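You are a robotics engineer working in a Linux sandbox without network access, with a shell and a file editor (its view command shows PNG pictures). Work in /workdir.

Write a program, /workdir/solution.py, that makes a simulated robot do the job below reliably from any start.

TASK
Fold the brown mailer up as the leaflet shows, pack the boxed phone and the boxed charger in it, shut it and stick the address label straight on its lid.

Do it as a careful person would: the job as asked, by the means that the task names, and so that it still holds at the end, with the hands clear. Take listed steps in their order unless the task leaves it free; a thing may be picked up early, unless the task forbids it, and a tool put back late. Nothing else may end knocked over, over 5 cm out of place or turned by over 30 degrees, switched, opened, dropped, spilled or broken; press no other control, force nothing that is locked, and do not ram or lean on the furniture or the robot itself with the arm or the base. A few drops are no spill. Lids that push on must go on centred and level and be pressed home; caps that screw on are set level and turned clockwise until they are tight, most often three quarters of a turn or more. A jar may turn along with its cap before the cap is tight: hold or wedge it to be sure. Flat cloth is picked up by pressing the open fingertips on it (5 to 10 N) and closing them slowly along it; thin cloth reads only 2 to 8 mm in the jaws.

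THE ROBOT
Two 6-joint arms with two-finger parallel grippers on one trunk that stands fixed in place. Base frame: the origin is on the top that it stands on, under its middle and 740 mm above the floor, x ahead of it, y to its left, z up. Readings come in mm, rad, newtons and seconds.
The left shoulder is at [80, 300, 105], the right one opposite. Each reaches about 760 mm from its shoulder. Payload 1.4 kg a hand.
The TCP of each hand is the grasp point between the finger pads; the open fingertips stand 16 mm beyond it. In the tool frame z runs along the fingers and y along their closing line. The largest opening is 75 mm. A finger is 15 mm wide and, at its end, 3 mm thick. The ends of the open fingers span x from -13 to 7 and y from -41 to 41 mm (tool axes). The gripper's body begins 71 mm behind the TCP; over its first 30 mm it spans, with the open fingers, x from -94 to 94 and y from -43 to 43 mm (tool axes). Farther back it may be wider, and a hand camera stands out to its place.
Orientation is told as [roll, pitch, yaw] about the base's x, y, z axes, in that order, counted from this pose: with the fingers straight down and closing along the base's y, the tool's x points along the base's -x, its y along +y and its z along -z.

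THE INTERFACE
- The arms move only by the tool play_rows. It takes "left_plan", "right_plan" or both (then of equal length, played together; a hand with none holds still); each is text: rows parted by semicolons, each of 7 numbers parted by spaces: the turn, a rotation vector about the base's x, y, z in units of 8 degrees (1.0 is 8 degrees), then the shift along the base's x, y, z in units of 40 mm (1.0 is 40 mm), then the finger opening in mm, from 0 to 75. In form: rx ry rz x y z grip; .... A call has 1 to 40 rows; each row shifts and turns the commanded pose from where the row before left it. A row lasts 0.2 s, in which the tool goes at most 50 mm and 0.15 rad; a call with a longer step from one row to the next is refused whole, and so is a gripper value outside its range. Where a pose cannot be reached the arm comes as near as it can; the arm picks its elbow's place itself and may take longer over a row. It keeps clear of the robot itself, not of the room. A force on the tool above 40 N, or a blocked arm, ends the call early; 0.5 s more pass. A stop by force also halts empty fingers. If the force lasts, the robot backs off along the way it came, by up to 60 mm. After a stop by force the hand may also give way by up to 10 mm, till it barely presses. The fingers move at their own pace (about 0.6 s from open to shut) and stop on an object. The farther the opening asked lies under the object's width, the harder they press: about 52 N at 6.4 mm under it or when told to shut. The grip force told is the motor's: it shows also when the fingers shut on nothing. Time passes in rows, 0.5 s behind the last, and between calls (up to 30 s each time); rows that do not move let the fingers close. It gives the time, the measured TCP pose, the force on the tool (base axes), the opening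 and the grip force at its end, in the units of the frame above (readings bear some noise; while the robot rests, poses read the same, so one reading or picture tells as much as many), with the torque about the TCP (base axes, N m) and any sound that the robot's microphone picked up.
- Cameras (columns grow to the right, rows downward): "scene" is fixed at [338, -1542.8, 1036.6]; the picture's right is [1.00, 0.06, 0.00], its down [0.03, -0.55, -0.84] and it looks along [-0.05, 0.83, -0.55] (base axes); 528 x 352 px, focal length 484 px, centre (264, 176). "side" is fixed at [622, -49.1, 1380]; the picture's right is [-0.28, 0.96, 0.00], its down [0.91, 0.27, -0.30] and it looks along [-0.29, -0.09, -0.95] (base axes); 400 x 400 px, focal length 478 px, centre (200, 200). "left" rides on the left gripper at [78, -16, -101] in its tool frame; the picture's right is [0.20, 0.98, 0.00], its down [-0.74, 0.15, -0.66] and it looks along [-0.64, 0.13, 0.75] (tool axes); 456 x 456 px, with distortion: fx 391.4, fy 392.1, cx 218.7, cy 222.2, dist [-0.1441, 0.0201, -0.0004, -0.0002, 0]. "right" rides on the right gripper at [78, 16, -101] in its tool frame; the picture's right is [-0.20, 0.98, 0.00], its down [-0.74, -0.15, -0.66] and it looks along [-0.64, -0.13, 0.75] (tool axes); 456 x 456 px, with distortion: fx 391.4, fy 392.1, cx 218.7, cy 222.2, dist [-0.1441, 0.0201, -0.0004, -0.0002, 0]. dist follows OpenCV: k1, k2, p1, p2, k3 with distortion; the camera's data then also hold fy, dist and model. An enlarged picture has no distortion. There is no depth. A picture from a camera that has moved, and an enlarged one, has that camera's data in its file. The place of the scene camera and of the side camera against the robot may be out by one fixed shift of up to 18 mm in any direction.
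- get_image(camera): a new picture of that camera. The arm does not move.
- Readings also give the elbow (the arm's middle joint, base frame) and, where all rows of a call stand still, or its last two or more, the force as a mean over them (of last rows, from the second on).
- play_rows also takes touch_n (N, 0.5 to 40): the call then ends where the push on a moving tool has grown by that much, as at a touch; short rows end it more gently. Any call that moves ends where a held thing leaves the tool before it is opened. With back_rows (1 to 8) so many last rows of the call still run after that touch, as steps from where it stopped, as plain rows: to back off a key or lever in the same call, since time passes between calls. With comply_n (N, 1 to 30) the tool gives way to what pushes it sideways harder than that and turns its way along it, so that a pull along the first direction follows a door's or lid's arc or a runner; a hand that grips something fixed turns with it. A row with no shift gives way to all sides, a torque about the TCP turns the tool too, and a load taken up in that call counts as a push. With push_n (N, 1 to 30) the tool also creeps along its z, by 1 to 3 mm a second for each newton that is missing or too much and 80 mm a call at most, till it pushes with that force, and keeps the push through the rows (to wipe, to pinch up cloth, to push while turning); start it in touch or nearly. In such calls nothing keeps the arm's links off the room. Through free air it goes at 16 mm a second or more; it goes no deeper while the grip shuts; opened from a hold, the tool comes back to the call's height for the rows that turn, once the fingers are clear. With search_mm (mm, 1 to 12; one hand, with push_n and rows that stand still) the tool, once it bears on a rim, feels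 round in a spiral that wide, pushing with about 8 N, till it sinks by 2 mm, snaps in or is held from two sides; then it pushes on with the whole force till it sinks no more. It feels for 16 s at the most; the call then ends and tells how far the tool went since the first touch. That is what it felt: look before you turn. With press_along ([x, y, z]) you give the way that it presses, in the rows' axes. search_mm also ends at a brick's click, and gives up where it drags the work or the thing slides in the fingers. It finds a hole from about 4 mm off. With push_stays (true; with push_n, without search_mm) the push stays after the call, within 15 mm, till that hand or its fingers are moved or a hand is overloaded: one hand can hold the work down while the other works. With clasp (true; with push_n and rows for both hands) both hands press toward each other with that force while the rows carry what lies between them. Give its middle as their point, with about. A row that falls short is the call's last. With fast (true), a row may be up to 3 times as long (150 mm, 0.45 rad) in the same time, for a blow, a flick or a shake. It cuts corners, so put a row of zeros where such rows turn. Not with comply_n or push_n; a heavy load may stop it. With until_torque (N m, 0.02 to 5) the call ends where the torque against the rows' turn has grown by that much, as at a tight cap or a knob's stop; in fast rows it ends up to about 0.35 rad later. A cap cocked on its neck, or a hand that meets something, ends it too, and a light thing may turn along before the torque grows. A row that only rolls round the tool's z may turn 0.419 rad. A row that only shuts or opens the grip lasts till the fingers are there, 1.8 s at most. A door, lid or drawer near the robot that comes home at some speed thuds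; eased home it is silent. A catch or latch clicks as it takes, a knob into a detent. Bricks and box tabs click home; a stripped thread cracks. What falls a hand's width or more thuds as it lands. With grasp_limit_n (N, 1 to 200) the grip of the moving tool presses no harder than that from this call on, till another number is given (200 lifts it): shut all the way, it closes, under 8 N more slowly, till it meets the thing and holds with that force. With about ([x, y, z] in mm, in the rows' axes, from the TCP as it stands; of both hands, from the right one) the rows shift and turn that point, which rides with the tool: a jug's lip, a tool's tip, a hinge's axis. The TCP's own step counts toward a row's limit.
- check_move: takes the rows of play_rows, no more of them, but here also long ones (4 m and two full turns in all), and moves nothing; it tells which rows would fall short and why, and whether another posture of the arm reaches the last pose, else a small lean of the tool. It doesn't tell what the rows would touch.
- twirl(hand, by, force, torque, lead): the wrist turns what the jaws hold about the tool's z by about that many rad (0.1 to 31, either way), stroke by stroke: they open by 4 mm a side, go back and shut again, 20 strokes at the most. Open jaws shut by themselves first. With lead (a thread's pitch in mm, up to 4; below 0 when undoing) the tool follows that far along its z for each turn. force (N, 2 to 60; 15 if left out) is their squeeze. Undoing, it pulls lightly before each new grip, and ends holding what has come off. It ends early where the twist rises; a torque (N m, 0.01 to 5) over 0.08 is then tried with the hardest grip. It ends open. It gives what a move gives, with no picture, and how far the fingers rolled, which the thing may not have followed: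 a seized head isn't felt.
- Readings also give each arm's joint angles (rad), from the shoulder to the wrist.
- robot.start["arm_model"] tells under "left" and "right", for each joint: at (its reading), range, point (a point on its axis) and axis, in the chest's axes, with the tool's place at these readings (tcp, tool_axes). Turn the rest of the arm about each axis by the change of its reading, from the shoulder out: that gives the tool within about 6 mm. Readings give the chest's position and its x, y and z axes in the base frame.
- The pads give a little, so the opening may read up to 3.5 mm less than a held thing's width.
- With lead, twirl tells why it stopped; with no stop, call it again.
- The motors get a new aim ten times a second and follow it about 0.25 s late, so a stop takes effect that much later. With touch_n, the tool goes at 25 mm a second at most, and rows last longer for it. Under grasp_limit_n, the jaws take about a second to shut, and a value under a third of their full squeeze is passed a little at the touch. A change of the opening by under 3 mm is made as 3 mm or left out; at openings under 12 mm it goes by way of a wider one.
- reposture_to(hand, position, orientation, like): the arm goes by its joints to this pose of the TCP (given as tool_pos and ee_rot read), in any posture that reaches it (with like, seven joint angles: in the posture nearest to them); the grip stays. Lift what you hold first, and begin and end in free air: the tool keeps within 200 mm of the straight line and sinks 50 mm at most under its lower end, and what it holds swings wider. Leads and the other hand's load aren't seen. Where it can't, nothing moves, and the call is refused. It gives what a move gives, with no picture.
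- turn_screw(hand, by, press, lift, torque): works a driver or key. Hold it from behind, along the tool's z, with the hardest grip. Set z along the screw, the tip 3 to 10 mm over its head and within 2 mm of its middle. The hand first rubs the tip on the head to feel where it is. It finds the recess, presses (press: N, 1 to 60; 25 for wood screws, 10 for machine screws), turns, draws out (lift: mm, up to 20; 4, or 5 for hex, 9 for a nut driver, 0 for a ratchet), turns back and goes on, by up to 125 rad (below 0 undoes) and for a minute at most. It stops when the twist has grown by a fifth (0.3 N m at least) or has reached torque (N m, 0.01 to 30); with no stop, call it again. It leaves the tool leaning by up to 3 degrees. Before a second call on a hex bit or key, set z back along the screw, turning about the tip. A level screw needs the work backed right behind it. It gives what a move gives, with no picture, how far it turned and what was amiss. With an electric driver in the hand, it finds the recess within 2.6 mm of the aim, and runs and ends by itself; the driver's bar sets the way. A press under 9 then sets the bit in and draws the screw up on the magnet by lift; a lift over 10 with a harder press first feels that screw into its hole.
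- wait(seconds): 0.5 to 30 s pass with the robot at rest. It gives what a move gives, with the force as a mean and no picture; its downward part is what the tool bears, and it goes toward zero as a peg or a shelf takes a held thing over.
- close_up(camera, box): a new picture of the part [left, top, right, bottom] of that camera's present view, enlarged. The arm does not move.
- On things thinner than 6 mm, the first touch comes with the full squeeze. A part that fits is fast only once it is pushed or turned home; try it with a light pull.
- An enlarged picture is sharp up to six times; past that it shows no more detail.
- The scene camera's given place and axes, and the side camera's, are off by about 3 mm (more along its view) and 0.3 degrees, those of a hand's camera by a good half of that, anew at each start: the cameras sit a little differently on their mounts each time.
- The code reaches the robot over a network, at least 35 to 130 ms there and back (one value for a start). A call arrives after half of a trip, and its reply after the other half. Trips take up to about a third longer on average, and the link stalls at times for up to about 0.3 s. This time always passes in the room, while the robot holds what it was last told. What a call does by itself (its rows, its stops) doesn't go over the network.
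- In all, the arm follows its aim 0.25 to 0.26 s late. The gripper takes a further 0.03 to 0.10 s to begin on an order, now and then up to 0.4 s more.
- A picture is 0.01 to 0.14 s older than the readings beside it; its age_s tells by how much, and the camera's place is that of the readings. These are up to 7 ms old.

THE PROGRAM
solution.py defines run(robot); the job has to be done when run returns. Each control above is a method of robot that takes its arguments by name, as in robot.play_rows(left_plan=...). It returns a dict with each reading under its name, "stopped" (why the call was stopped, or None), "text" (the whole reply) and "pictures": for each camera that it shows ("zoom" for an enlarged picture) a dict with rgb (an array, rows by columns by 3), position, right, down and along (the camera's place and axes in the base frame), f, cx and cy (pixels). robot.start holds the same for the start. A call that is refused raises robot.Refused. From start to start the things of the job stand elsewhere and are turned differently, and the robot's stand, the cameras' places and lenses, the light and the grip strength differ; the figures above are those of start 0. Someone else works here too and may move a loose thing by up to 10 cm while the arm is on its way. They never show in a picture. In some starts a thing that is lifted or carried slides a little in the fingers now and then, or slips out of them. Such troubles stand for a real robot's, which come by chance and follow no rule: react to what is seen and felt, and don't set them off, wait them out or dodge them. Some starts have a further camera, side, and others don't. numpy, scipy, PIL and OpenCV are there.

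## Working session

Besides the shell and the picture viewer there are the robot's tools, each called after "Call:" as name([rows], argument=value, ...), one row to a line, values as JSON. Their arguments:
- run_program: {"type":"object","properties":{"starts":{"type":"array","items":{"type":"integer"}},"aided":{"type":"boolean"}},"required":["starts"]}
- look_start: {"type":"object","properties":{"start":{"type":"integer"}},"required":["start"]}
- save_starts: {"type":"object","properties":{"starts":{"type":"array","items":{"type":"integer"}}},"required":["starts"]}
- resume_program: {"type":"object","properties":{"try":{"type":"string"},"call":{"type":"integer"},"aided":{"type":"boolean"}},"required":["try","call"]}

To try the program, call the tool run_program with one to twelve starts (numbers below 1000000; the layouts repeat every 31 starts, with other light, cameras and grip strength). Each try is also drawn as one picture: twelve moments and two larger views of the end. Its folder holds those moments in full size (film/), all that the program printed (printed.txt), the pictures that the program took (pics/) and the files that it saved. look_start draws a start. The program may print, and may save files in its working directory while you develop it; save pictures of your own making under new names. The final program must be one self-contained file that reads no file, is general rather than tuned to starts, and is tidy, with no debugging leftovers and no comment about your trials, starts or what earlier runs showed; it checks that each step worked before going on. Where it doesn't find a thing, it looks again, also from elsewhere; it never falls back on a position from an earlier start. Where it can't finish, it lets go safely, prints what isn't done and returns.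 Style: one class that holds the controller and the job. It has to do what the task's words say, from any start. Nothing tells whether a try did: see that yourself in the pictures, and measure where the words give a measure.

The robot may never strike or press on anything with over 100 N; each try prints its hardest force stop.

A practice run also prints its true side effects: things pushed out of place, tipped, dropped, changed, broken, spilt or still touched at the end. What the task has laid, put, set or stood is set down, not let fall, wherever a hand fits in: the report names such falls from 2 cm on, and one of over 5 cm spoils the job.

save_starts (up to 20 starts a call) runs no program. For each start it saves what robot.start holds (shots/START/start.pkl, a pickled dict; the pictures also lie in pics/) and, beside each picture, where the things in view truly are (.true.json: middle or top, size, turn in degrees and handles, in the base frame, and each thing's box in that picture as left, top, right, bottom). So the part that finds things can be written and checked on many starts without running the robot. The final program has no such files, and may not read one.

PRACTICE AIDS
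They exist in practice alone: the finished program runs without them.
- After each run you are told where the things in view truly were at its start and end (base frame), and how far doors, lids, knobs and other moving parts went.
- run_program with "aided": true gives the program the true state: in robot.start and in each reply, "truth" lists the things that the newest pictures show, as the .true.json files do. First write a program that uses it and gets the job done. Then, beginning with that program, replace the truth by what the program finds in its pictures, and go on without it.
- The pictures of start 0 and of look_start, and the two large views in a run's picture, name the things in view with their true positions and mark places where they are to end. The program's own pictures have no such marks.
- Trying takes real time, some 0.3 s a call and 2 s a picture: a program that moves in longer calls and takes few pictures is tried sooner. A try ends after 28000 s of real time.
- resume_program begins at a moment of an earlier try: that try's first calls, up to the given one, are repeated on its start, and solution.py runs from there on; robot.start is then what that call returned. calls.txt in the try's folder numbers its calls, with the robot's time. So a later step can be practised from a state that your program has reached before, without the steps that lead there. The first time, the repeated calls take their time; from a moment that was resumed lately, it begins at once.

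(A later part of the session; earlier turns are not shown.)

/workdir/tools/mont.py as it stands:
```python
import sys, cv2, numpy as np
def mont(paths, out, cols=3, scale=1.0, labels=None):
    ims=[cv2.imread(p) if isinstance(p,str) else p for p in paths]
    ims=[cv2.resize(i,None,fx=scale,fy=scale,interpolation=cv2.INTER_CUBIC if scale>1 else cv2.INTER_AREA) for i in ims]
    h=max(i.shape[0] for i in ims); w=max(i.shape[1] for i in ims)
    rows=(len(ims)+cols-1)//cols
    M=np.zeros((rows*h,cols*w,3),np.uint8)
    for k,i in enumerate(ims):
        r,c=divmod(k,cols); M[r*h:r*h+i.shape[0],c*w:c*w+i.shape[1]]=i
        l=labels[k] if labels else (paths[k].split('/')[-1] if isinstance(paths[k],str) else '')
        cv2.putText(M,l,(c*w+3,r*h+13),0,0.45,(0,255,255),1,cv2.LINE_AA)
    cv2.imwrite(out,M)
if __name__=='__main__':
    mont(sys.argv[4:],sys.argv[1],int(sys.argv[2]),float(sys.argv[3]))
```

View /workdir/start0/pics/000_scene.png

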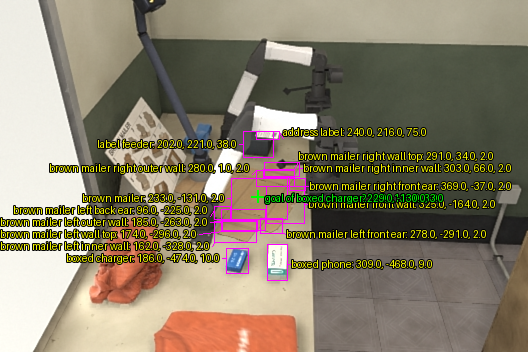

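View /workdir/start0/pics/000_side.png

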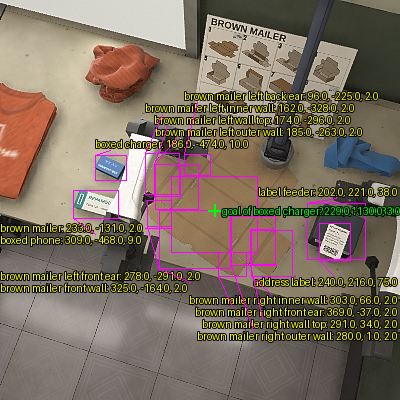

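```bash
cd /workdir; ls view pics | head -80; cat dev/blank.py; cat dev/maps.py; cat dev/e5.py; cat dev/model0.py | head -40; cat dev/fit1.py
```

```text
pics:

view:
a.png
cal13.pkl
rect_raw.png
# flat outline, +Y half, from front notch to the tuck flap's middle
HALF=[(129.3,11),(129.3,105),(127,105),(125,141.7),(111.3,167),(73.6,167),(69.3,163),(69.3,112),(67.9,112),(67.9,171.3),(63.6,171.3),(60.7,238.5),
 (47,238.5),(46,241.5),(24,241.5),(23,238.5),(-23,238.5),(-24,241.5),(-46,241.5),(-47,238.5),(-60.7,238.5),(-63.6,171.3),(-67.9,171.3),(-67.9,112),(-69.3,112),(-69.3,163),(-73.6,167),(-111.3,167),(-125,141.7),(-127,105),(-129.3,105),(-129.3,97.4),
 (-132.4,97.4),(-133.5,104),(-138,114.6),(-146,124),(-157,133),(-186,150.7),(-233,150.7),(-252,97.4),(-259,97.4),(-259,92.5),(-296,92.5),(-306,89.5),(-313,82),(-315.7,72)]
OUT=np.array(HALF+[(x,-y) for x,y in HALF[::-1]]+[(121.5,-7.8),(118.3,0),(121.5,7.8)],float)
for f in('kin','blank'): exec(open(f'/workdir/dev/{f}.py').read())
import sys,os; sys.path.insert(0,'tools')
from mont import mont
def truth(s):
    th={}
    for c in ['scene','side','left','right']:
        for t in json.load(open(f'shots/{s}/pics/000_{c}.true.json'))['things']: th[t['name']]=t
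    return th
if __name__=='__main__':
  ims=[]; S=0.25
  for s in range(31):
    st=pickle.load(open(f'shots/{s}/start.pkl','rb')); p=st['pictures']['side']; th=truth(s)
    xs=np.arange(-200,520,1/S); ys=np.arange(-800,700,1/S)
    G=np.stack(list(np.meshgrid(xs,ys,indexing='ij'))+[np.zeros((len(xs),len(ys)))],-1)
    uv=project(p,G).astype(np.float32); im=cv2.remap(p['rgb'],uv[...,0],uv[...,1],cv2.INTER_LINEAR)[:,:,::-1].copy()
    px=lambda P:np.round((np.asarray(P)[:,[1,0]]-[ys[0],xs[0]])*S).astype(np.int32)
    m=th['brown mailer']; B=T(Rz(m['yaw']-90),m['centre'])
    cv2.polylines(im,[px(ap(B,np.c_[OUT,0*OUT[:,0]]))],True,(0,255,255),1)
    for n in('label feeder','address label','boxed phone','boxed charger'):
        if n in th:
            t=th[n]; cv2.polylines(im,[px(ap(T(Rz(t['yaw']),t['centre']),np.array([[1,1,0],[1,-1,0],[-1,-1,0],[-1,1,0]])*np.array(t['size'])/2))],True,(0,0,255),1)
    for c in([60,300],[60,-300],[0,0]): cv2.circle(im,tuple(px([c])[0]),int(45*S),(0,255,0),1)
    cv2.line(im,tuple(px([[400,-800]])[0]),tuple(px([[400,700]])[0]),(255,0,255),1)
    ims.append(im)
  mont(ims,'view/a.png',4,1.0,[str(s) for s in range(31)])
def exp(c):
    c.off['left']=np.array([0,-1.3,-0.5,-0.5,0,0.]); c.off['right']=c.off['left'].copy(); c.anchor(); c.B=c.box()
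    c.move(left=T(down(-30,20),[360,250,170]),gl=60)
    shove(c,'right',T(Rz(0),[310,-280,0]),down(0,0))
    B=c.B
    RL=down(-60,35); L=lambda p:B@tip(RL,p)
    RR=down(0,0,10); Rr=lambda p,R=RR:B@tip(R,p,(6,0,16))
    c.move(left=[T(down(-50,30),[330,0,170]),L([-35,75,50]),L([-35,75,15])],right=[Rr([130,-70,45]),Rr([150,-70,30])],gr=0,tag='above')
    land(c,'left',n=8); c.by('left',[0,0,-5],hold=2,tag='press')
    c.go('right',Rr([150,-70,-15]));c.go('right',Rr([105,-70,-15]),step=4,hold=2,tag='in')
    arc=lambda a,r:np.array([66.4+r*cd(a),-70,r*sd(a)])
    c.go('right',[Rr(arc(a,63)-[25,0,15]) for a in (15,30,45,60,75,90)],step=4,hold=2,tag='90'); c.see('90',rad=200)
    for a in (110,130,150,170):
        c.go('right',Rr(arc(a,45)+[-28*sd(a),0,8*cd(a)]),step=4,hold=2,tag=f'a{a}'); c.see(f'a{a}',rad=200)
    c.go('right',[Rr([70,-70,60]),Rr([110,-70,70])],step=8,hold=2); c.see('off',rad=200)
    c.go('left',[L([-35,75,50]),T(down(-50,30),[330,0,170])])
    B=c.B=c.box(); a=c.truth['front wall']['now']
    G=lambda z:B@T(down(90,0),[66.4+45*cd(a),0,z])
    c.go('right',[G(90)],g=60); c.go('right',G(42)); c.go('right',None,g=0,hold=3,tag='grip'); c.see('grip','scene',rad=300)
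    for k in range(3):
        c.by('right',[0,0,25],step=5,hold=2,tag='lift'); c.see('lift','scene',rad=220,c=(-100,0,30))
ARM_MODEL={'left': {'at': [0.00384, 0.43424, 0.0, 1.26746, 1.43606, 1.56573, 0.0082], 'range': [[-2.58309, 3.01942], [-1.53589, 2.05949], [0.0, 0.0], [0.03491, 3.05433], [-1.53589, 1.53589], [0.03491, 3.10669], [-2.05949, 2.05949]], 'point': [[60.0, 300.0, -40.9], [80.0, 299.9, 0.0], [80.0, 299.9, 0.0], [191.0, 299.5, 239.5], [441.8, 298.5, 267.1], [481.6, 298.4, 193.2], [442.2, 298.3, 157.8]], 'axis': [[0.0, 0.0, -1.0], [0.0039, 1.0, 0.0], [0.0, 0.0, 0.0], [0.0039, 1.0, 0.0], [0.0039, 1.0, 0.0], [1.0, -0.0039, 0.0038], [-0.0038, 0.005, 1.0]], 'slides': [False, False, False, False, False, False, False], 'tcp': [398.7, 297.5, 26.6], 'tool_axes': [[-1.0, -0.0043, -0.0038], [-0.0043, 1.0, -0.0051], [0.0038, -0.005, -1.0]]}, 'right': {'at': [0.00297, 0.43232, 0.0, 1.27252, 1.43292, 1.56713, 0.0089], 'range': [[-2.58309, 3.01942], [-1.53589, 2.05949], [0.0, 0.0], [0.03491, 3.05433], [-1.53589, 1.53589], [0.03491, 3.10669], [-2.05949, 2.05949]], 'point': [[60.0, -300.0, -40.9], [80.0, -299.9, 0.0], [80.0, -299.9, 0.0], [190.6, -299.6, 239.7], [441.4, -298.9, 266.4], [481.2, -298.8, 192.6], [441.9, -298.7, 157.1]], 'axis': [[0.0, 0.0, 1.0], [-0.0029, 1.0, 0.0], [0.0, 0.0, 0.0], [-0.0029, 1.0, 0.0], [-0.0029, 1.0, 0.0], [-1.0, -0.0029, -0.0038], [0.0038, 0.0037, -1.0]], 'slides': [False, False, False, False, False, False, False], 'tcp': [398.4, -298.0, 26.0], 'tool_axes': [[-1.0, 0.006, -0.0038], [0.006, 1.0, 0.0037], [0.0038, 0.0037, -1.0]]}}
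from scipy.ndimage import map_coordinates
from scipy.optimize import least_squares
def cardness(rgb):
    f=cv2.GaussianBlur(rgb.astype(np.float32),(0,0),0.8)+6
    return np.log(f[...,0]/f[...,2])*0.5+np.log(f[...,0]/f[...,1])
def samples(poly,step=4):
    P=[];N=[]
    for a,b in zip(poly,np.roll(poly,-1,0)):
        L=np.linalg.norm(b-a)
        if L<6: continue
        t=(b-a)/L
        for s in np.arange(2,L-1.5,step): P.append(a+t*s); N.append([t[1],-t[0]])
    return np.array(P),np.array(N)
SP,SN=samples(OUT)
cut=(abs(abs(SP[:,0])-68.6)<1)&(abs(SP[:,1])>105)&(abs(SP[:,1])<168)
SP,SN=SP[~cut],SN[~cut]
for sx in(1,-1):
  for sy in(1,-1):
    P,N=samples(np.array([(21,99.3),(49,99.3),(49,104),(21,104)])+[0 if sx>0 else -70,0 if sy>0 else -203.3],3)
    SP=np.r_[SP,P];SN=np.r_[SN,-N]
def hand_mask(rgb):
    g=cv2.GaussianBlur(rgb.astype(np.float32),(0,0),1.5)
    return cv2.dilate(((g.max(-1)<62)).astype(np.uint8),np.ones((7,7)))>0
def delta(x,c): return T(None,c+x[3:6])@T(rv(x[:3]/200))@T(None,-c)
def fit_flat(p,B,C0=None,mask=None,prior=(12,6),reach=(30,20,12,6,4,3)):
    C0=cam_T(p) if C0 is None else C0
    F=cardness(p['rgb']); H,W=F.shape; x=np.zeros(6); c=C0[:3,3]
    if mask is None: mask=np.zeros((H,W),bool)
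    N3=np.c_[SN,np.zeros(len(SN))]@B[:3,:3].T
    X=ap(B,np.c_[SP,np.full(len(SP),3.)])
    facing=((c-X)*N3).sum(1)>0
    slot=(abs(SP[:,0])<50)&(abs(SP[:,1])<105)
    for R in reach:
        C=delta(x,c)@C0
        Y=ap(inv(C),X); uv=project(p,X,C)
        t=project(p,X+np.cross([0,0,1],N3),C)-uv; n=np.c_[t[:,1],-t[:,0]]; n/=np.linalg.norm(n,axis=1)[:,None]
        n*=np.sign(((project(p,X+N3,C)-uv)*n).sum(1))[:,None]
        ok=(Y[:,2]>30)&(np.hypot(Y[:,0],Y[:,1])<Y[:,2])&(uv>3).all(1)&(uv[:,0]<W-4)&(uv[:,1]<H-4)
        s=np.arange(-R-2,R+2.1,0.5)
        Q=uv[:,None]+n[:,None]*s[None,:,None]
        pr=map_coordinates(F,[Q[...,1],Q[...,0]],order=1,mode='nearest')
        mk=map_coordinates(mask.astype(np.uint8),[Q[...,1],Q[...,0]],order=0,cval=1)
        g=(pr[:,:-6]-pr[:,6:])*(1-mk[:,3:-3]); ss=s[3:-3]
        k=(g*np.exp(-0.5*(ss/(R*1.0))**2)).argmax(1); gg=g[np.arange(len(g)),k]
        ok&=gg>0.08
        if ok.sum()<15: return None
        tgt=uv+n*ss[k][:,None]
        def res(x):
            r=((project(p,X[ok],delta(x,c)@C0)-tgt[ok])*n[ok]).sum(1)
            return r
        for it in range(6):
            r=res(x); Jm=np.stack([(res(x+e*0.1)-r)/0.1 for e in np.eye(6)],1)
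            w=1/(1+(r/(R/4))**2)/max(1,R/3)**2*0.3
            Pm=np.diag([1/prior[0]**2]*3+[1/prior[1]**2]*3)
            Hs=Jm.T@(Jm*w[:,None])+Pm
            x=x-np.linalg.solve(Hs,Jm.T@(w*r)+Pm@x)
    r=res(x)
    return delta(x,c)@C0,np.linalg.inv(Hs),(abs(r)<1.5).sum(),np.median(abs(r)),x,(X[ok],tgt[ok],n[ok],abs(r)<1.5)
```

```bash
cd /workdir; python3 dev/maps.py; ls runs/*/ | head -100; ls runs/003_start14/pics | head
```

```text
runs/003_start14/:
blank.png
calls.txt
film
film.png
label.png
leaf.png
leaf1.png
leaf2.png
leaf3.png
leaf4.png
pics
printed.txt
solution.py

runs/004_start4/:
pics

runs/005_start0/:
calls.txt
film
film.png
g_left.png
g_right.png
pics
printed.txt
solution.py

runs/006_start13/:
calls.txt
film
film.png
log.txt
pics
printed.txt
rec.pkl
solution.py
v_all.png

runs/007_start13/:
calls.txt
film
film.png
log.txt
pics
printed.txt
rec.pkl
solution.py
v_01_drag.png
v_02_drag.png
v_03_touch.png
v_04_in.png
v_05_a15.png
v_06_a30.png
v_07_a50.png
v_08_up.png
v_09_off.png

runs/008_start13/:
calls.txt
film
film.png
log.txt
pics
printed.txt
rec.pkl
solution.py
v_01_drag.png
v_02_touch.png
v_03_in.png
v_04_a15.png
v_05_a30.png
v_06_a50.png
v_07_up.png
v_08_off.png

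runs/009_start13/:
calls.txt
film
film.png
log.txt
pics
printed.txt
rec.pkl
solution.py
v_01_drag.png
v_02_in.png
v_03_a15.png
v_04_a30.png
v_05_a50.png
v_06_up.png
v_07_off.png

runs/010_start13/:
calls.txt
film
film.png
log.txt
pics
printed.txt
000_left.json
000_left.png
000_right.json
000_right.png
000_scene.json
000_scene.png
000_side.json
000_side.png
001_zoom.json
001_zoom.png
```

View /workdir/view/a.png

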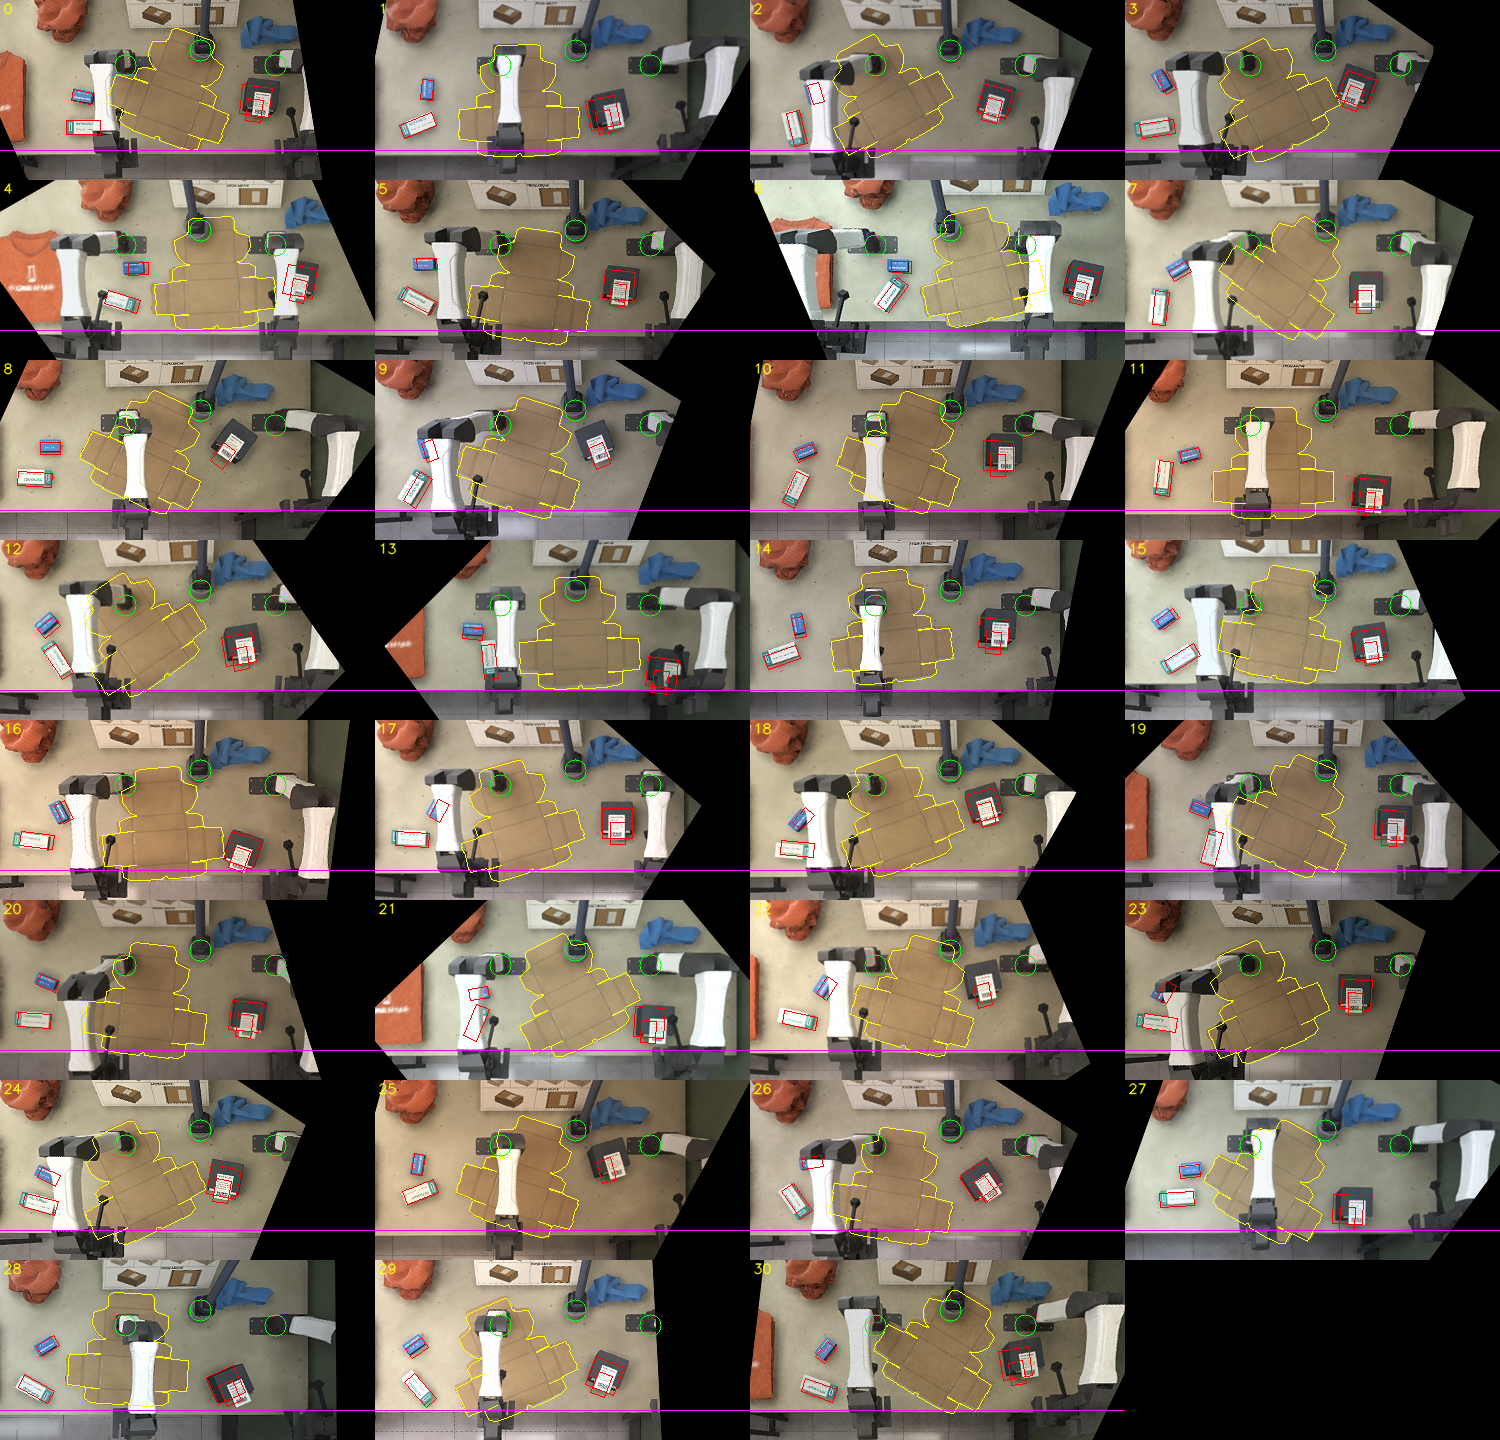

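```bash
cd /workdir; python3 tools/mont.py view/a.png 2 1.5 runs/003_start14/leaf1.png runs/003_start14/leaf2.png runs/003_start14/leaf3.png runs/003_start14/leaf4.png; cat runs/012_start28/printed.txt | head -50; python3 -c "
import json
d=json.load(open('shots/0/pics/000_side.true.json'))
for t in d['things']: print(t)
print([k for k in d])"
```

```text
{'name': 'brown mailer', 'centre': [233.0, -131.0, 2.0], 'size': [216.0, 133.0, 3.0], 'yaw': 70.0, 'tilt': 0, 'foot_top_z': [0.0, 3.0], 'box': [171, 176, 257, 252]}
{'name': 'boxed phone', 'centre': [309.0, -468.0, 9.0], 'size': [135.0, 56.0, 18.0], 'yaw': 90.0, 'tilt': 0, 'foot_top_z': [0.0, 18.0], 'box': [73, 190, 118, 218]}
{'name': 'brown mailer inside', 'top': [229.0, -130.0, 3.0], 'size': [172.0, 106.0], 'yaw': 70.0}
{'name': 'boxed charger', 'centre': [186.0, -474.0, 10.0], 'size': [80.0, 46.0, 20.0], 'yaw': -100.0, 'tilt': 0, 'foot_top_z': [0.0, 20.0], 'box': [95, 155, 126, 180]}
{'name': 'address label', 'centre': [240.0, 216.0, 75.0], 'size': [60.0, 90.0, 0.0], 'yaw': 83.0, 'tilt': 0, 'foot_top_z': [74.0, 76.0], 'box': [319, 223, 350, 260]}
{'name': 'brown mailer left front ear', 'centre': [278.0, -291.0, 2.0], 'handles': [[266.0, -312.0, 2.0]], 'moves': 'turns', 'axis': [-0.94, 0.34, 0.0], 'pivot': [290.0, -263.0, 2.0], 'now': -0.0, 'shut_open': [90.0, 0.0], 'box': [147, 200, 171, 226]}
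{'name': 'brown mailer front wall', 'centre': [325.0, -164.0, 2.0], 'moves': 'turns', 'axis': [-0.34, -0.94, 0.0], 'pivot': [295.0, -153.0, 2.0], 'now': 0.0, 'shut_open': [90.0, 0.0], 'box': [159, 210, 230, 268]}
{'name': 'label feeder', 'centre': [202.0, 221.0, 38.0], 'size': [120.0, 118.0, 75.0], 'yaw': 83.0, 'tilt': 0, 'foot_top_z': [0.0, 75.0], 'box': [307, 203, 365, 259]}
{'name': 'brown mailer left outer wall', 'centre': [185.0, -263.0, 2.0], 'moves': 'turns', 'axis': [-0.94, 0.34, 0.0], 'pivot': [196.0, -233.0, 2.0], 'now': 0.0, 'shut_open': [90.0, 0.0], 'box': [155, 164, 198, 209]}
{'name': 'brown mailer left wall top', 'centre': [174.0, -296.0, 2.0], 'moves': 'turns', 'axis': [-0.94, 0.34, 0.0], 'pivot': [175.0, -292.0, 2.0], 'now': 0.0, 'shut_open': [90.0, 0.0], 'box': [154, 164, 180, 196]}
{'name': 'brown mailer left inner wall', 'centre': [162.0, -328.0, 2.0], 'handles': [[154.0, -350.0, 2.0]], 'moves': 'turns', 'axis': [-0.94, 0.34, 0.0], 'pivot': [173.0, -299.0, 2.0], 'now': 0.0, 'shut_open': [90.0, 0.0], 'box': [145, 153, 179, 194]}
{'name': 'brown mailer right inner wall', 'centre': [303.0, 66.0, 2.0], 'handles': [[311.0, 88.0, 2.0]], 'moves': 'turns', 'axis': [0.94, -0.34, 0.0], 'pivot': [293.0, 37.0, 2.0], 'now': 0.0, 'shut_open': [90.0, 0.0], 'box': [251, 230, 292, 276]}
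{'name': 'brown mailer right front ear', 'centre': [369.0, -37.0, 2.0], 'handles': [[374.0, -12.0, 2.0]], 'moves': 'turns', 'axis': [0.94, -0.34, 0.0], 'pivot': [361.0, -65.0, 2.0], 'now': -0.0, 'shut_open': [90.0, 0.0], 'box': [218, 252, 246, 276]}
{'name': 'brown mailer right wall top', 'centre': [291.0, 34.0, 2.0], 'moves': 'turns', 'axis': [0.94, -0.34, 0.0], 'pivot': [290.0, 30.0, 2.0], 'now': 0.0, 'shut_open': [90.0, 0.0], 'box': [250, 229, 275, 264]}
{'name': 'brown mailer left back ear', 'centre': [96.0, -225.0, 2.0], 'handles': [[92.0, -250.0, 2.0]], 'moves': 'turns', 'axis': [-0.94, 0.34, 0.0], 'pivot': [104.0, -197.0, 2.0], 'now': 0.0, 'shut_open': [90.0, 0.0], 'box': [184, 154, 210, 175]}
{'name': 'brown mailer right outer wall', 'centre': [280.0, 1.0, 2.0], 'moves': 'turns', 'axis': [0.94, -0.34, 0.0], 'pivot': [269.0, -29.0, 2.0], 'now': 0.0, 'shut_open': [90.0, 0.0], 'box': [231, 216, 275, 265]}
['time_s', 'things']
```

View /workdir/view/a.png

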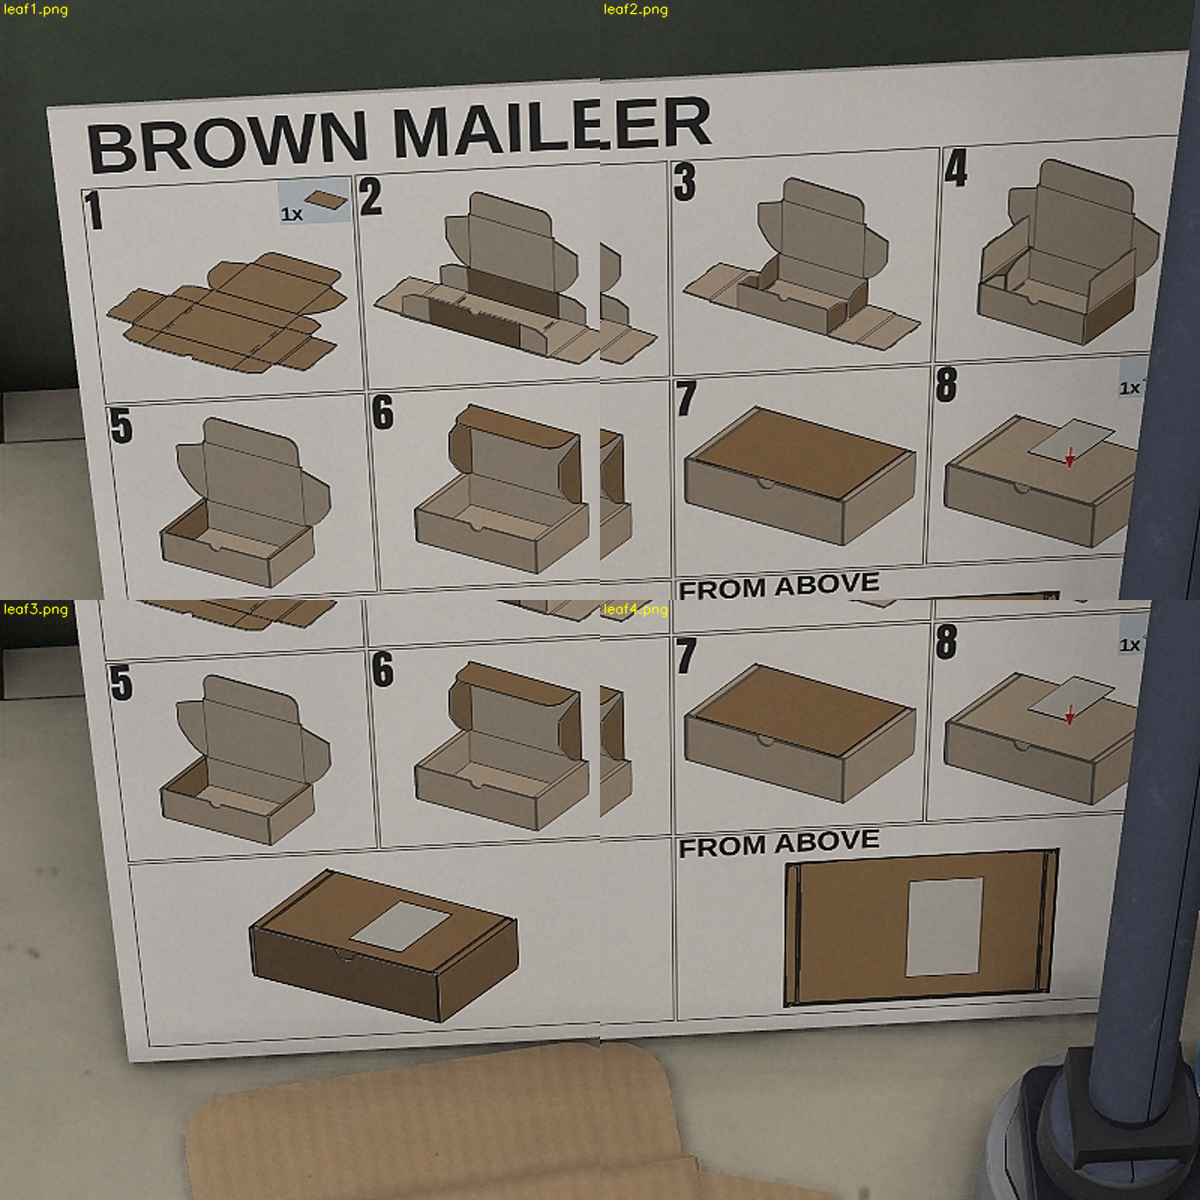

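```bash
cd /workdir; ls runs/005_start0/pics | head -40; python3 tools/mont.py view/a.png 2 1.3 runs/005_start0/g_left.png runs/005_start0/g_right.png; cat runs/005_start0/solution.py | head -60; cat dev/v3.py | head -70
```

```text
000_left.json
000_left.png
000_right.json
000_right.png
000_scene.json
000_scene.png
000_side.json
000_side.png
022_side.json
022_side.png
025_zoom.json
025_zoom.png
027_zoom.json
027_zoom.png
028_left.json
028_left.png
import numpy as np, cv2, json, time
def run(robot):
    def cu(cam,box,name):
        r=robot.close_up(camera=cam,box=box)
        p=r['pictures']['zoom']
        cv2.imwrite(name+'.png',p['rgb'][:,:,::-1])
        return r
    def show(r,h='right'):
        print(r['time'],r[h+'_tool_pos'],r[h+'_ee_rot'],r[h+'_wrist_force'],r[h+'_gripper_width'],r['stopped'],list(r.get('pictures',{})))
    t=time.time()
    r=robot.play_rows(right_plan='0 0 0 0 0 0 75'); show(r); print(r['text']); print(r.keys())
    for i in range(3):
        r=robot.play_rows(right_plan='0 0 0 0 0 0 75'); show(r)
    for i in range(4):
        r=robot.play_rows(right_plan='0 0 0 0 0.05 0 75'); show(r)
    for i in range(4):
        r=robot.play_rows(right_plan='0 0 0 0 0 -0.05 75'); show(r)
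    for i in range(4):
        r=robot.play_rows(right_plan='0 0 0 0 0 0.05 75'); show(r)
    print('wall',time.time()-t); t=time.time()
    r=robot.play_rows(right_plan=';'.join(['0 0 0 0 0.1 0 75']*40),left_plan=';'.join(['0 0 0 0 -0.1 0 0']*40)); show(r); show(r,'left')
    print('wall',time.time()-t); t=time.time()
    r=robot.wait(seconds=2); show(r); print(r['text'])
    print('wall',time.time()-t); t=time.time()
    r=robot.get_image(camera='side'); print(r['text'])
    print('wall',time.time()-t); t=time.time()
    r=robot.check_move(right_plan='0 0 0 0 0 3 75'); print(r)
    p=robot.start['pictures']['scene']
    for h in ['left','right']:
        r=robot.wait(seconds=0.5)
        q=np.array(r[h+'_tool_pos'])+[0,0,80]-p['position']
        u=p['cx']+p['f']*(q@p['right'])/(q@p['along']); v=p['cy']+p['f']*(q@p['down'])/(q@p['along'])
        w=p['f']*150/(q@p['along'])
        cu('scene',[int(u-w*1.5),int(v-w),int(u+w*1.5),int(v+w)],'g_'+h)
    robot.get_image(camera='left')
for f in('kin','blank','fit1','model0'): exec(open(f'/workdir/dev/{f}.py').read())
out=pickle.load(open('view/cal13.pkl','rb'))
am=pickle.load(open('shots/13/start.pkl','rb'))['arm_model']
def grav(a,q):
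    F=a.frames(q); pt=a.pt
    ms=[(1,1.3,(pt[1]+pt[2])/2),(2,0.9,(pt[2]+pt[3])/2+[40,0,0]),(3,0.45,pt[4]),(4,0.35,pt[5]+[0,0,20]),(5,0.7,pt[5]+[-5,0,-50])]
    tau=np.zeros(6)
    for j in range(6):
        ax=F[j][:3,:3]@a.ax[j]; o=ap(F[j],pt[j])
        for k,m,c in ms:
            if k>=j: tau[j]+=ax@np.cross((ap(F[k],c)-o)/1000,[0,0,-9.81*m])
    return tau
for h in HANDS:
    a=Arm(am[h]); E=[o for o in out if o[0]==h]
    D=[]
    for _,e,ob,C,cov in E:
        q=np.array(e['r'][h+'_joint angles'])[J]; P,Jm=a.jac(q); Pr=pose_of(e['r'],h)
        D.append((q,Pr,Jm,grav(a,q),inv(Pr)@cam_T(e['pic']),C,np.linalg.cholesky(np.linalg.inv(cov)).T,P))
    print(h,'fk err',np.abs([d[7][:3,3]-d[1][:3,3] for d in D]).max(0), 'tau range',np.min([d[3] for d in D],0),np.max([d[3] for d in D],0))
    for mode in('off','off+cam','off+cam+grav','off+cam+grav+sign'):
        def pred(x,d):
            dq=np.radians(x[:6]+x[12:18]*d[3]+x[18:24]*np.tanh(d[3]/0.05)); v=d[2]@dq
            P=T(rv(v[3:])@d[1][:3,:3],d[1][:3,3]+v[:3])
            return P,P@d[4]@T(rv(np.radians(x[6:9])),x[9:12])
        sig=np.r_[[3]*6,[0.2]*3 if 'cam' in mode else [1e-4]*3,[1.5]*3 if 'cam' in mode else [1e-4]*3,[.3,.3,.3,1,1,1] if 'grav' in mode else [1e-4]*6,[.5]*6 if 'sign' in mode else [1e-4]*6,.5,.5,.2]
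        def res(x,raw=False):
            R=[]
            W=T(None,[262+x[24],17+x[25],0])@T(Rz(x[26]))@T(None,[-262,-17,0])
            for d in D:
                P,C=pred(x,d); Ct=W@d[5]
                e=np.r_[logR(C[:3,:3]@Ct[:3,:3].T)*200,C[:3,3]-Ct[:3,3]]
                R.append(d[6]@e)
            return np.array(R) if raw else np.r_[np.ravel(R),x/sig]
        s=least_squares(res,np.zeros(27),x_scale=sig,loss='soft_l1')
        R=res(s.x,True)
        print(mode,'chi/view',np.sqrt((R**2).sum(1)).round(0).astype(int)); np.set_printoptions(precision=2); print('   ',s.x[:6],s.x[6:12],s.x[12:18],s.x[18:24],s.x[24:]); np.set_printoptions(precision=1)
```

View /workdir/view/a.png

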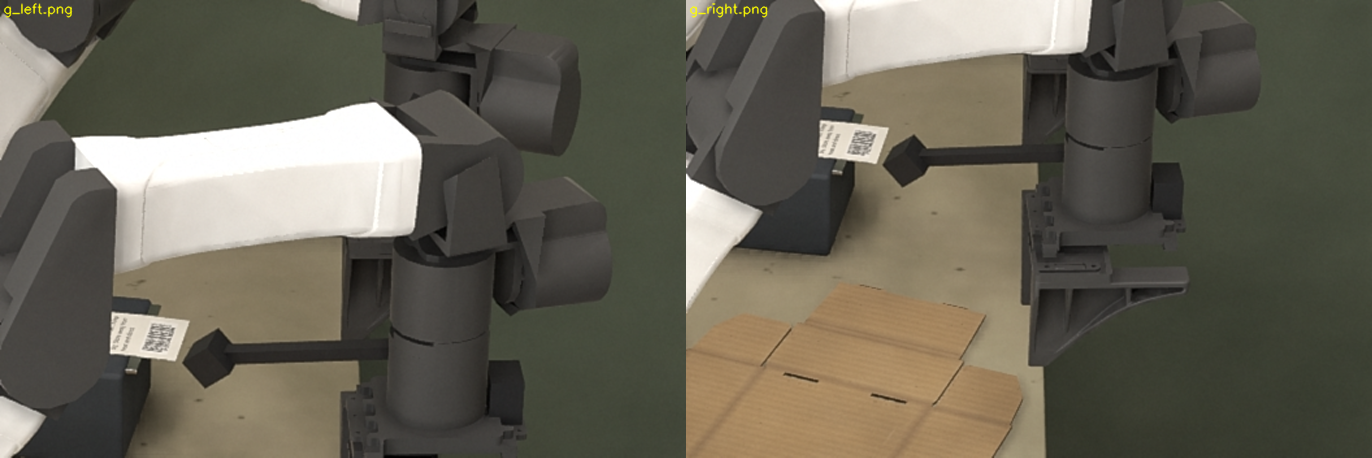

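```bash
cd /workdir; cat dev/e4.py; cat runs/011_start13/log.txt | cut -c1-170 | head -50; cat mk.sh show.sh; head -30 runs/011_start13/calls.txt | cut -c1-150
```

```text
def exp(c):
    setup(c,13); B=c.B
    RL=down(-70,15)
    L=lambda p:c.B@tip(RL,p)
    c.move(left=[T(down(-20,10),[330,200,150]),L([-40,0,40]),L([-40,0,8])],gl=60,gr=0)
    drag(c,'left',[55,0,0])
    c.by('left',[0,0,25],step=8,hold=2,tag='up'); c.see('drag')
    if c.box()[0,3]<290: return
    B=c.B=c.box(); RL=down(-70,25)
    c.go('left',[L([0,60,25]),L([0,60,8])]); c.go('left',L([0,60,0]),step=2,hold=3,tag='press')
    RR=down(20,0,30)
    Rr=lambda p,R=RR:B@tip(R,p,(6,0,16))
    c.move(right=[T(down(10,10,10),[380,-200,100]),Rr([145,-70,30]),Rr([145,-70,-15])],tag='above')
    c.go('right',Rr([105,-70,-15]),step=4,hold=2,tag='in')
    c.pic('right','in')
    arc=lambda a,r:np.array([66.4+r*np.cos(np.radians(a)),-70,r*np.sin(np.radians(a))])
    for a in (15,30,45,60):
        c.go('right',Rr(arc(a,63)-[25,0,15]),step=3,hold=2,tag=f'a{a}'); c.see(f'a{a}',rad=170,c=(50,0,30))
    if c.truth['front wall']['now']<20: return
    c.go('right',Rr([150,-70,35]),step=5,hold=2,tag='off'); c.see('off',rad=170,c=(50,0,30))
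    for a in (75,90,105,120,135):
        b=c.truth['front wall']['now']
        c.go('right',[Rr([150,-70,20])]+[Rr(arc(x,45)+[-4,0,0]) for x in np.linspace(b-15,a,6)],step=5,hold=2,tag=f'a{a}'); c.see(f'a{a}',rad=170,c=(50,0,30))
        c.go('right',Rr([150,-70,35]),step=8,hold=2); c.see('off',rad=170,c=(50,0,30))
    c.r=c.robot.wait(seconds=30); c.see('wait',rad=170,c=(50,0,30))
#3 10s drag l tip[10.1 -1.4  4.9] lag[ 5.3 -0.1  3.1] rl[ 0.  -1.5 -0.6] F[-4.8  2.   5. ] w59.8
#4 11s drag l tip[16.3 -1.7  4.6] lag[ 5.8 -0.1  3.4] rl[-0.3 -1.5 -0.7] F[-5.   1.9  4.7] w59.8
#5 13s up l tip[23.1 -5.7 25.4] lag[-1.1  3.6  7.6] rl[ 0.3 -0.4 -0.2] F[-0.9  0.2 -1.6] w60.0
  TRUTH drag [294.0, 15.0, 2.0] 92.0 0 
#8 16s press l tip[ 0.  60.2  1.1] lag[-0.  -0.2 -1.1] rl[-0.1 -0.4 -0.4] F[-1.   7.7 25.8] w59.9
#9 20s above r tip[150.9 -68.3 -15.3] lag[-0.3  0.3  0.3] rl[ 0.2 -0.1  0. ] F[-2.6 -0.3  1. ] w0.0
#10 22s in r tip[130.6 -68.3 -17.5] lag[-20.   -0.4   2.5] rl[-0.9  5.  -0.3] F[10.6 -2.6  4.6] w0.0
#12 25s a15 r tip[129.3 -70.   -7.4] lag[-21.5   1.4   8.7] rl[ 0.3  5.6 -0.5] F[ 9.1 -0.9 -3.1] w0.0
  TRUTH a15 [293.0, 15.0, 2.0] 92.0 0 fw=8
#14 27s a30 r tip[123.8 -73.4   5. ] lag[-22.4   4.7  11.5] rl[ 1.1  5.7 -0.7] F[10.3 -1.  -3.7] w0.0
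  TRUTH a30 [291.0, 13.0, 2.0] 91.0 0 fw=19
#16 29s a45 r tip[115.9 -73.8  19.5] lag[-24.6   5.   10. ] rl[ 1.   6.5 -1. ] F[10.9 -1.5 -1.7] w0.0
  TRUTH a45 [291.0, 13.0, 2.0] 90.0 0 fw=34
#18 31s a60 r tip[105.9 -73.3  31.1] lag[-27.6   4.4   8.4] rl[ 0.8  7.5 -1. ] F[12.3 -3.6  1.9] w0.0
  TRUTH a60 [291.0, 13.0, 2.0] 90.0 0 fw=48
#20 36s off r tip[155.4 -68.9  34.4] lag[0.2 0.9 0.6] rl[0.5 0.1 0.1] F[-6.2 -1.4 -0.9] w0.0
  TRUTH off [291.0, 13.0, 2.0] 90.0 0 fw=22
#22 42s a75 r tip[101.  -70.   36.1] lag[-21.4   1.3   7.3] rl[-0.2  5.6 -0.7] F[10.5 -1.2  1.5] w0.0
  TRUTH a75 [291.0, 13.0, 2.0] 90.0 0 fw=54
  TRUTH off [291.0, 13.0, 2.0] 90.0 0 fw=26
#26 52s a90 r tip[ 87.6 -69.   40.9] lag[-19.5   0.4   4.1] rl[-0.4  5.1 -0.2] F[10.  -1.4  3.9] w0.0
  TRUTH a90 [291.0, 13.0, 2.0] 90.0 0 fw=68
  TRUTH off [291.0, 13.0, 2.0] 90.0 0 fw=33
#30 62s a105 r tip[ 68.9 -68.4  41.2] lag[-12.5   0.    2.3] rl[-0.1  3.2 -0.2] F[ 8.  -0.9  2. ] w0.0
  TRUTH a105 [291.0, 13.0, 2.0] 90.0 0 fw=86
  TRUTH off [291.0, 12.0, 2.0] 90.0 0 fw=43
#34 72s a120 r tip[ 65.4 -64.3  35.4] lag[-19.7  -4.3   3.6] rl[-0.9  4.8 -0.3] F[ 8.8 -0.3  1.8] w0.0
  TRUTH a120 [291.0, 12.0, 2.0] 90.0 0 fw=90
  TRUTH off [291.0, 12.0, 2.0] 90.0 0 fw=47
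#38 84s a135 r tip[ 58.4 -63.3  28.8] lag[-22.   -5.4   3. ] rl[-1.6  5.8 -0.2] F[ 9.5 -0.1  3.1] w0.0
  TRUTH a135 [291.0, 12.0, 2.0] 90.0 0 fw=102
  TRUTH off [291.0, 12.0, 2.0] 90.0 0 fw=53
  TRUTH wait [291.0, 11.0, 2.0] 90.0 0 fw=53
#!/bin/bash
cd /workdir; cat dev/kin.py dev/model0.py dev/ctl.py "$@" > solution.py; python3 -m py_compile solution.py
#!/bin/bash
# show.sh [cols] [scale] : log and named pictures of the latest run
cd /workdir; d=$(ls -d runs/* | tail -1); cut -c1-260 $d/log.txt
ls $d/v_*.png >/dev/null 2>&1 && python3 tools/mont.py view/a.png ${1:-4} ${2:-0.8} $d/v_*.png
1 4.0 s play_rows
2 5.9 s play_rows
3 9.7 s play_rows
4 11.1 s play_rows
5 12.8 s play_rows
6 12.9 s close_up
7 14.2 s play_rows
8 16.2 s play_rows
9 19.6 s play_rows
10 22.5 s play_rows
11 22.6 s get_image
12 24.7 s play_rows
13 24.8 s close_up
14 26.9 s play_rows
15 27.0 s close_up
16 29.2 s play_rows
17 29.2 s close_up
18 31.4 s play_rows
19 31.4 s close_up
20 35.6 s play_rows
21 35.7 s close_up
22 42.3 s play_rows
23 42.3 s close_up
24 45.3 s play_rows
25 45.3 s close_up
26 51.7 s play_rows
27 51.8 s close_up
28 55.1 s play_rows
29 55.2 s close_up
30 61.8 s play_rows
```

Call:
save_starts(starts=[1000,1001,1002,20417,333333,777001,54321,999983])

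```text
shots/1000: start.pkl, pics/000_scene.true.json, pics/000_right.true.json, pics/000_left.true.json, pics/000_side.true.json
shots/1001: start.pkl, pics/000_scene.true.json, pics/000_right.true.json, pics/000_left.true.json, pics/000_side.true.json
shots/1002: start.pkl, pics/000_scene.true.json, pics/000_right.true.json, pics/000_left.true.json, pics/000_side.true.json
shots/20417: start.pkl, pics/000_scene.true.json, pics/000_right.true.json, pics/000_left.true.json, pics/000_side.true.json
shots/333333: start.pkl, pics/000_scene.true.json, pics/000_right.true.json, pics/000_left.true.json, pics/000_side.true.json
shots/777001: start.pkl, pics/000_scene.true.json, pics/000_right.true.json, pics/000_left.true.json, pics/000_side.true.json
shots/54321: start.pkl, pics/000_scene.true.json, pics/000_right.true.json, pics/000_left.true.json, pics/000_side.true.json
shots/999983: start.pkl, pics/000_scene.true.json, pics/000_right.true.json, pics/000_left.true.json, pics/000_side.true.json
```

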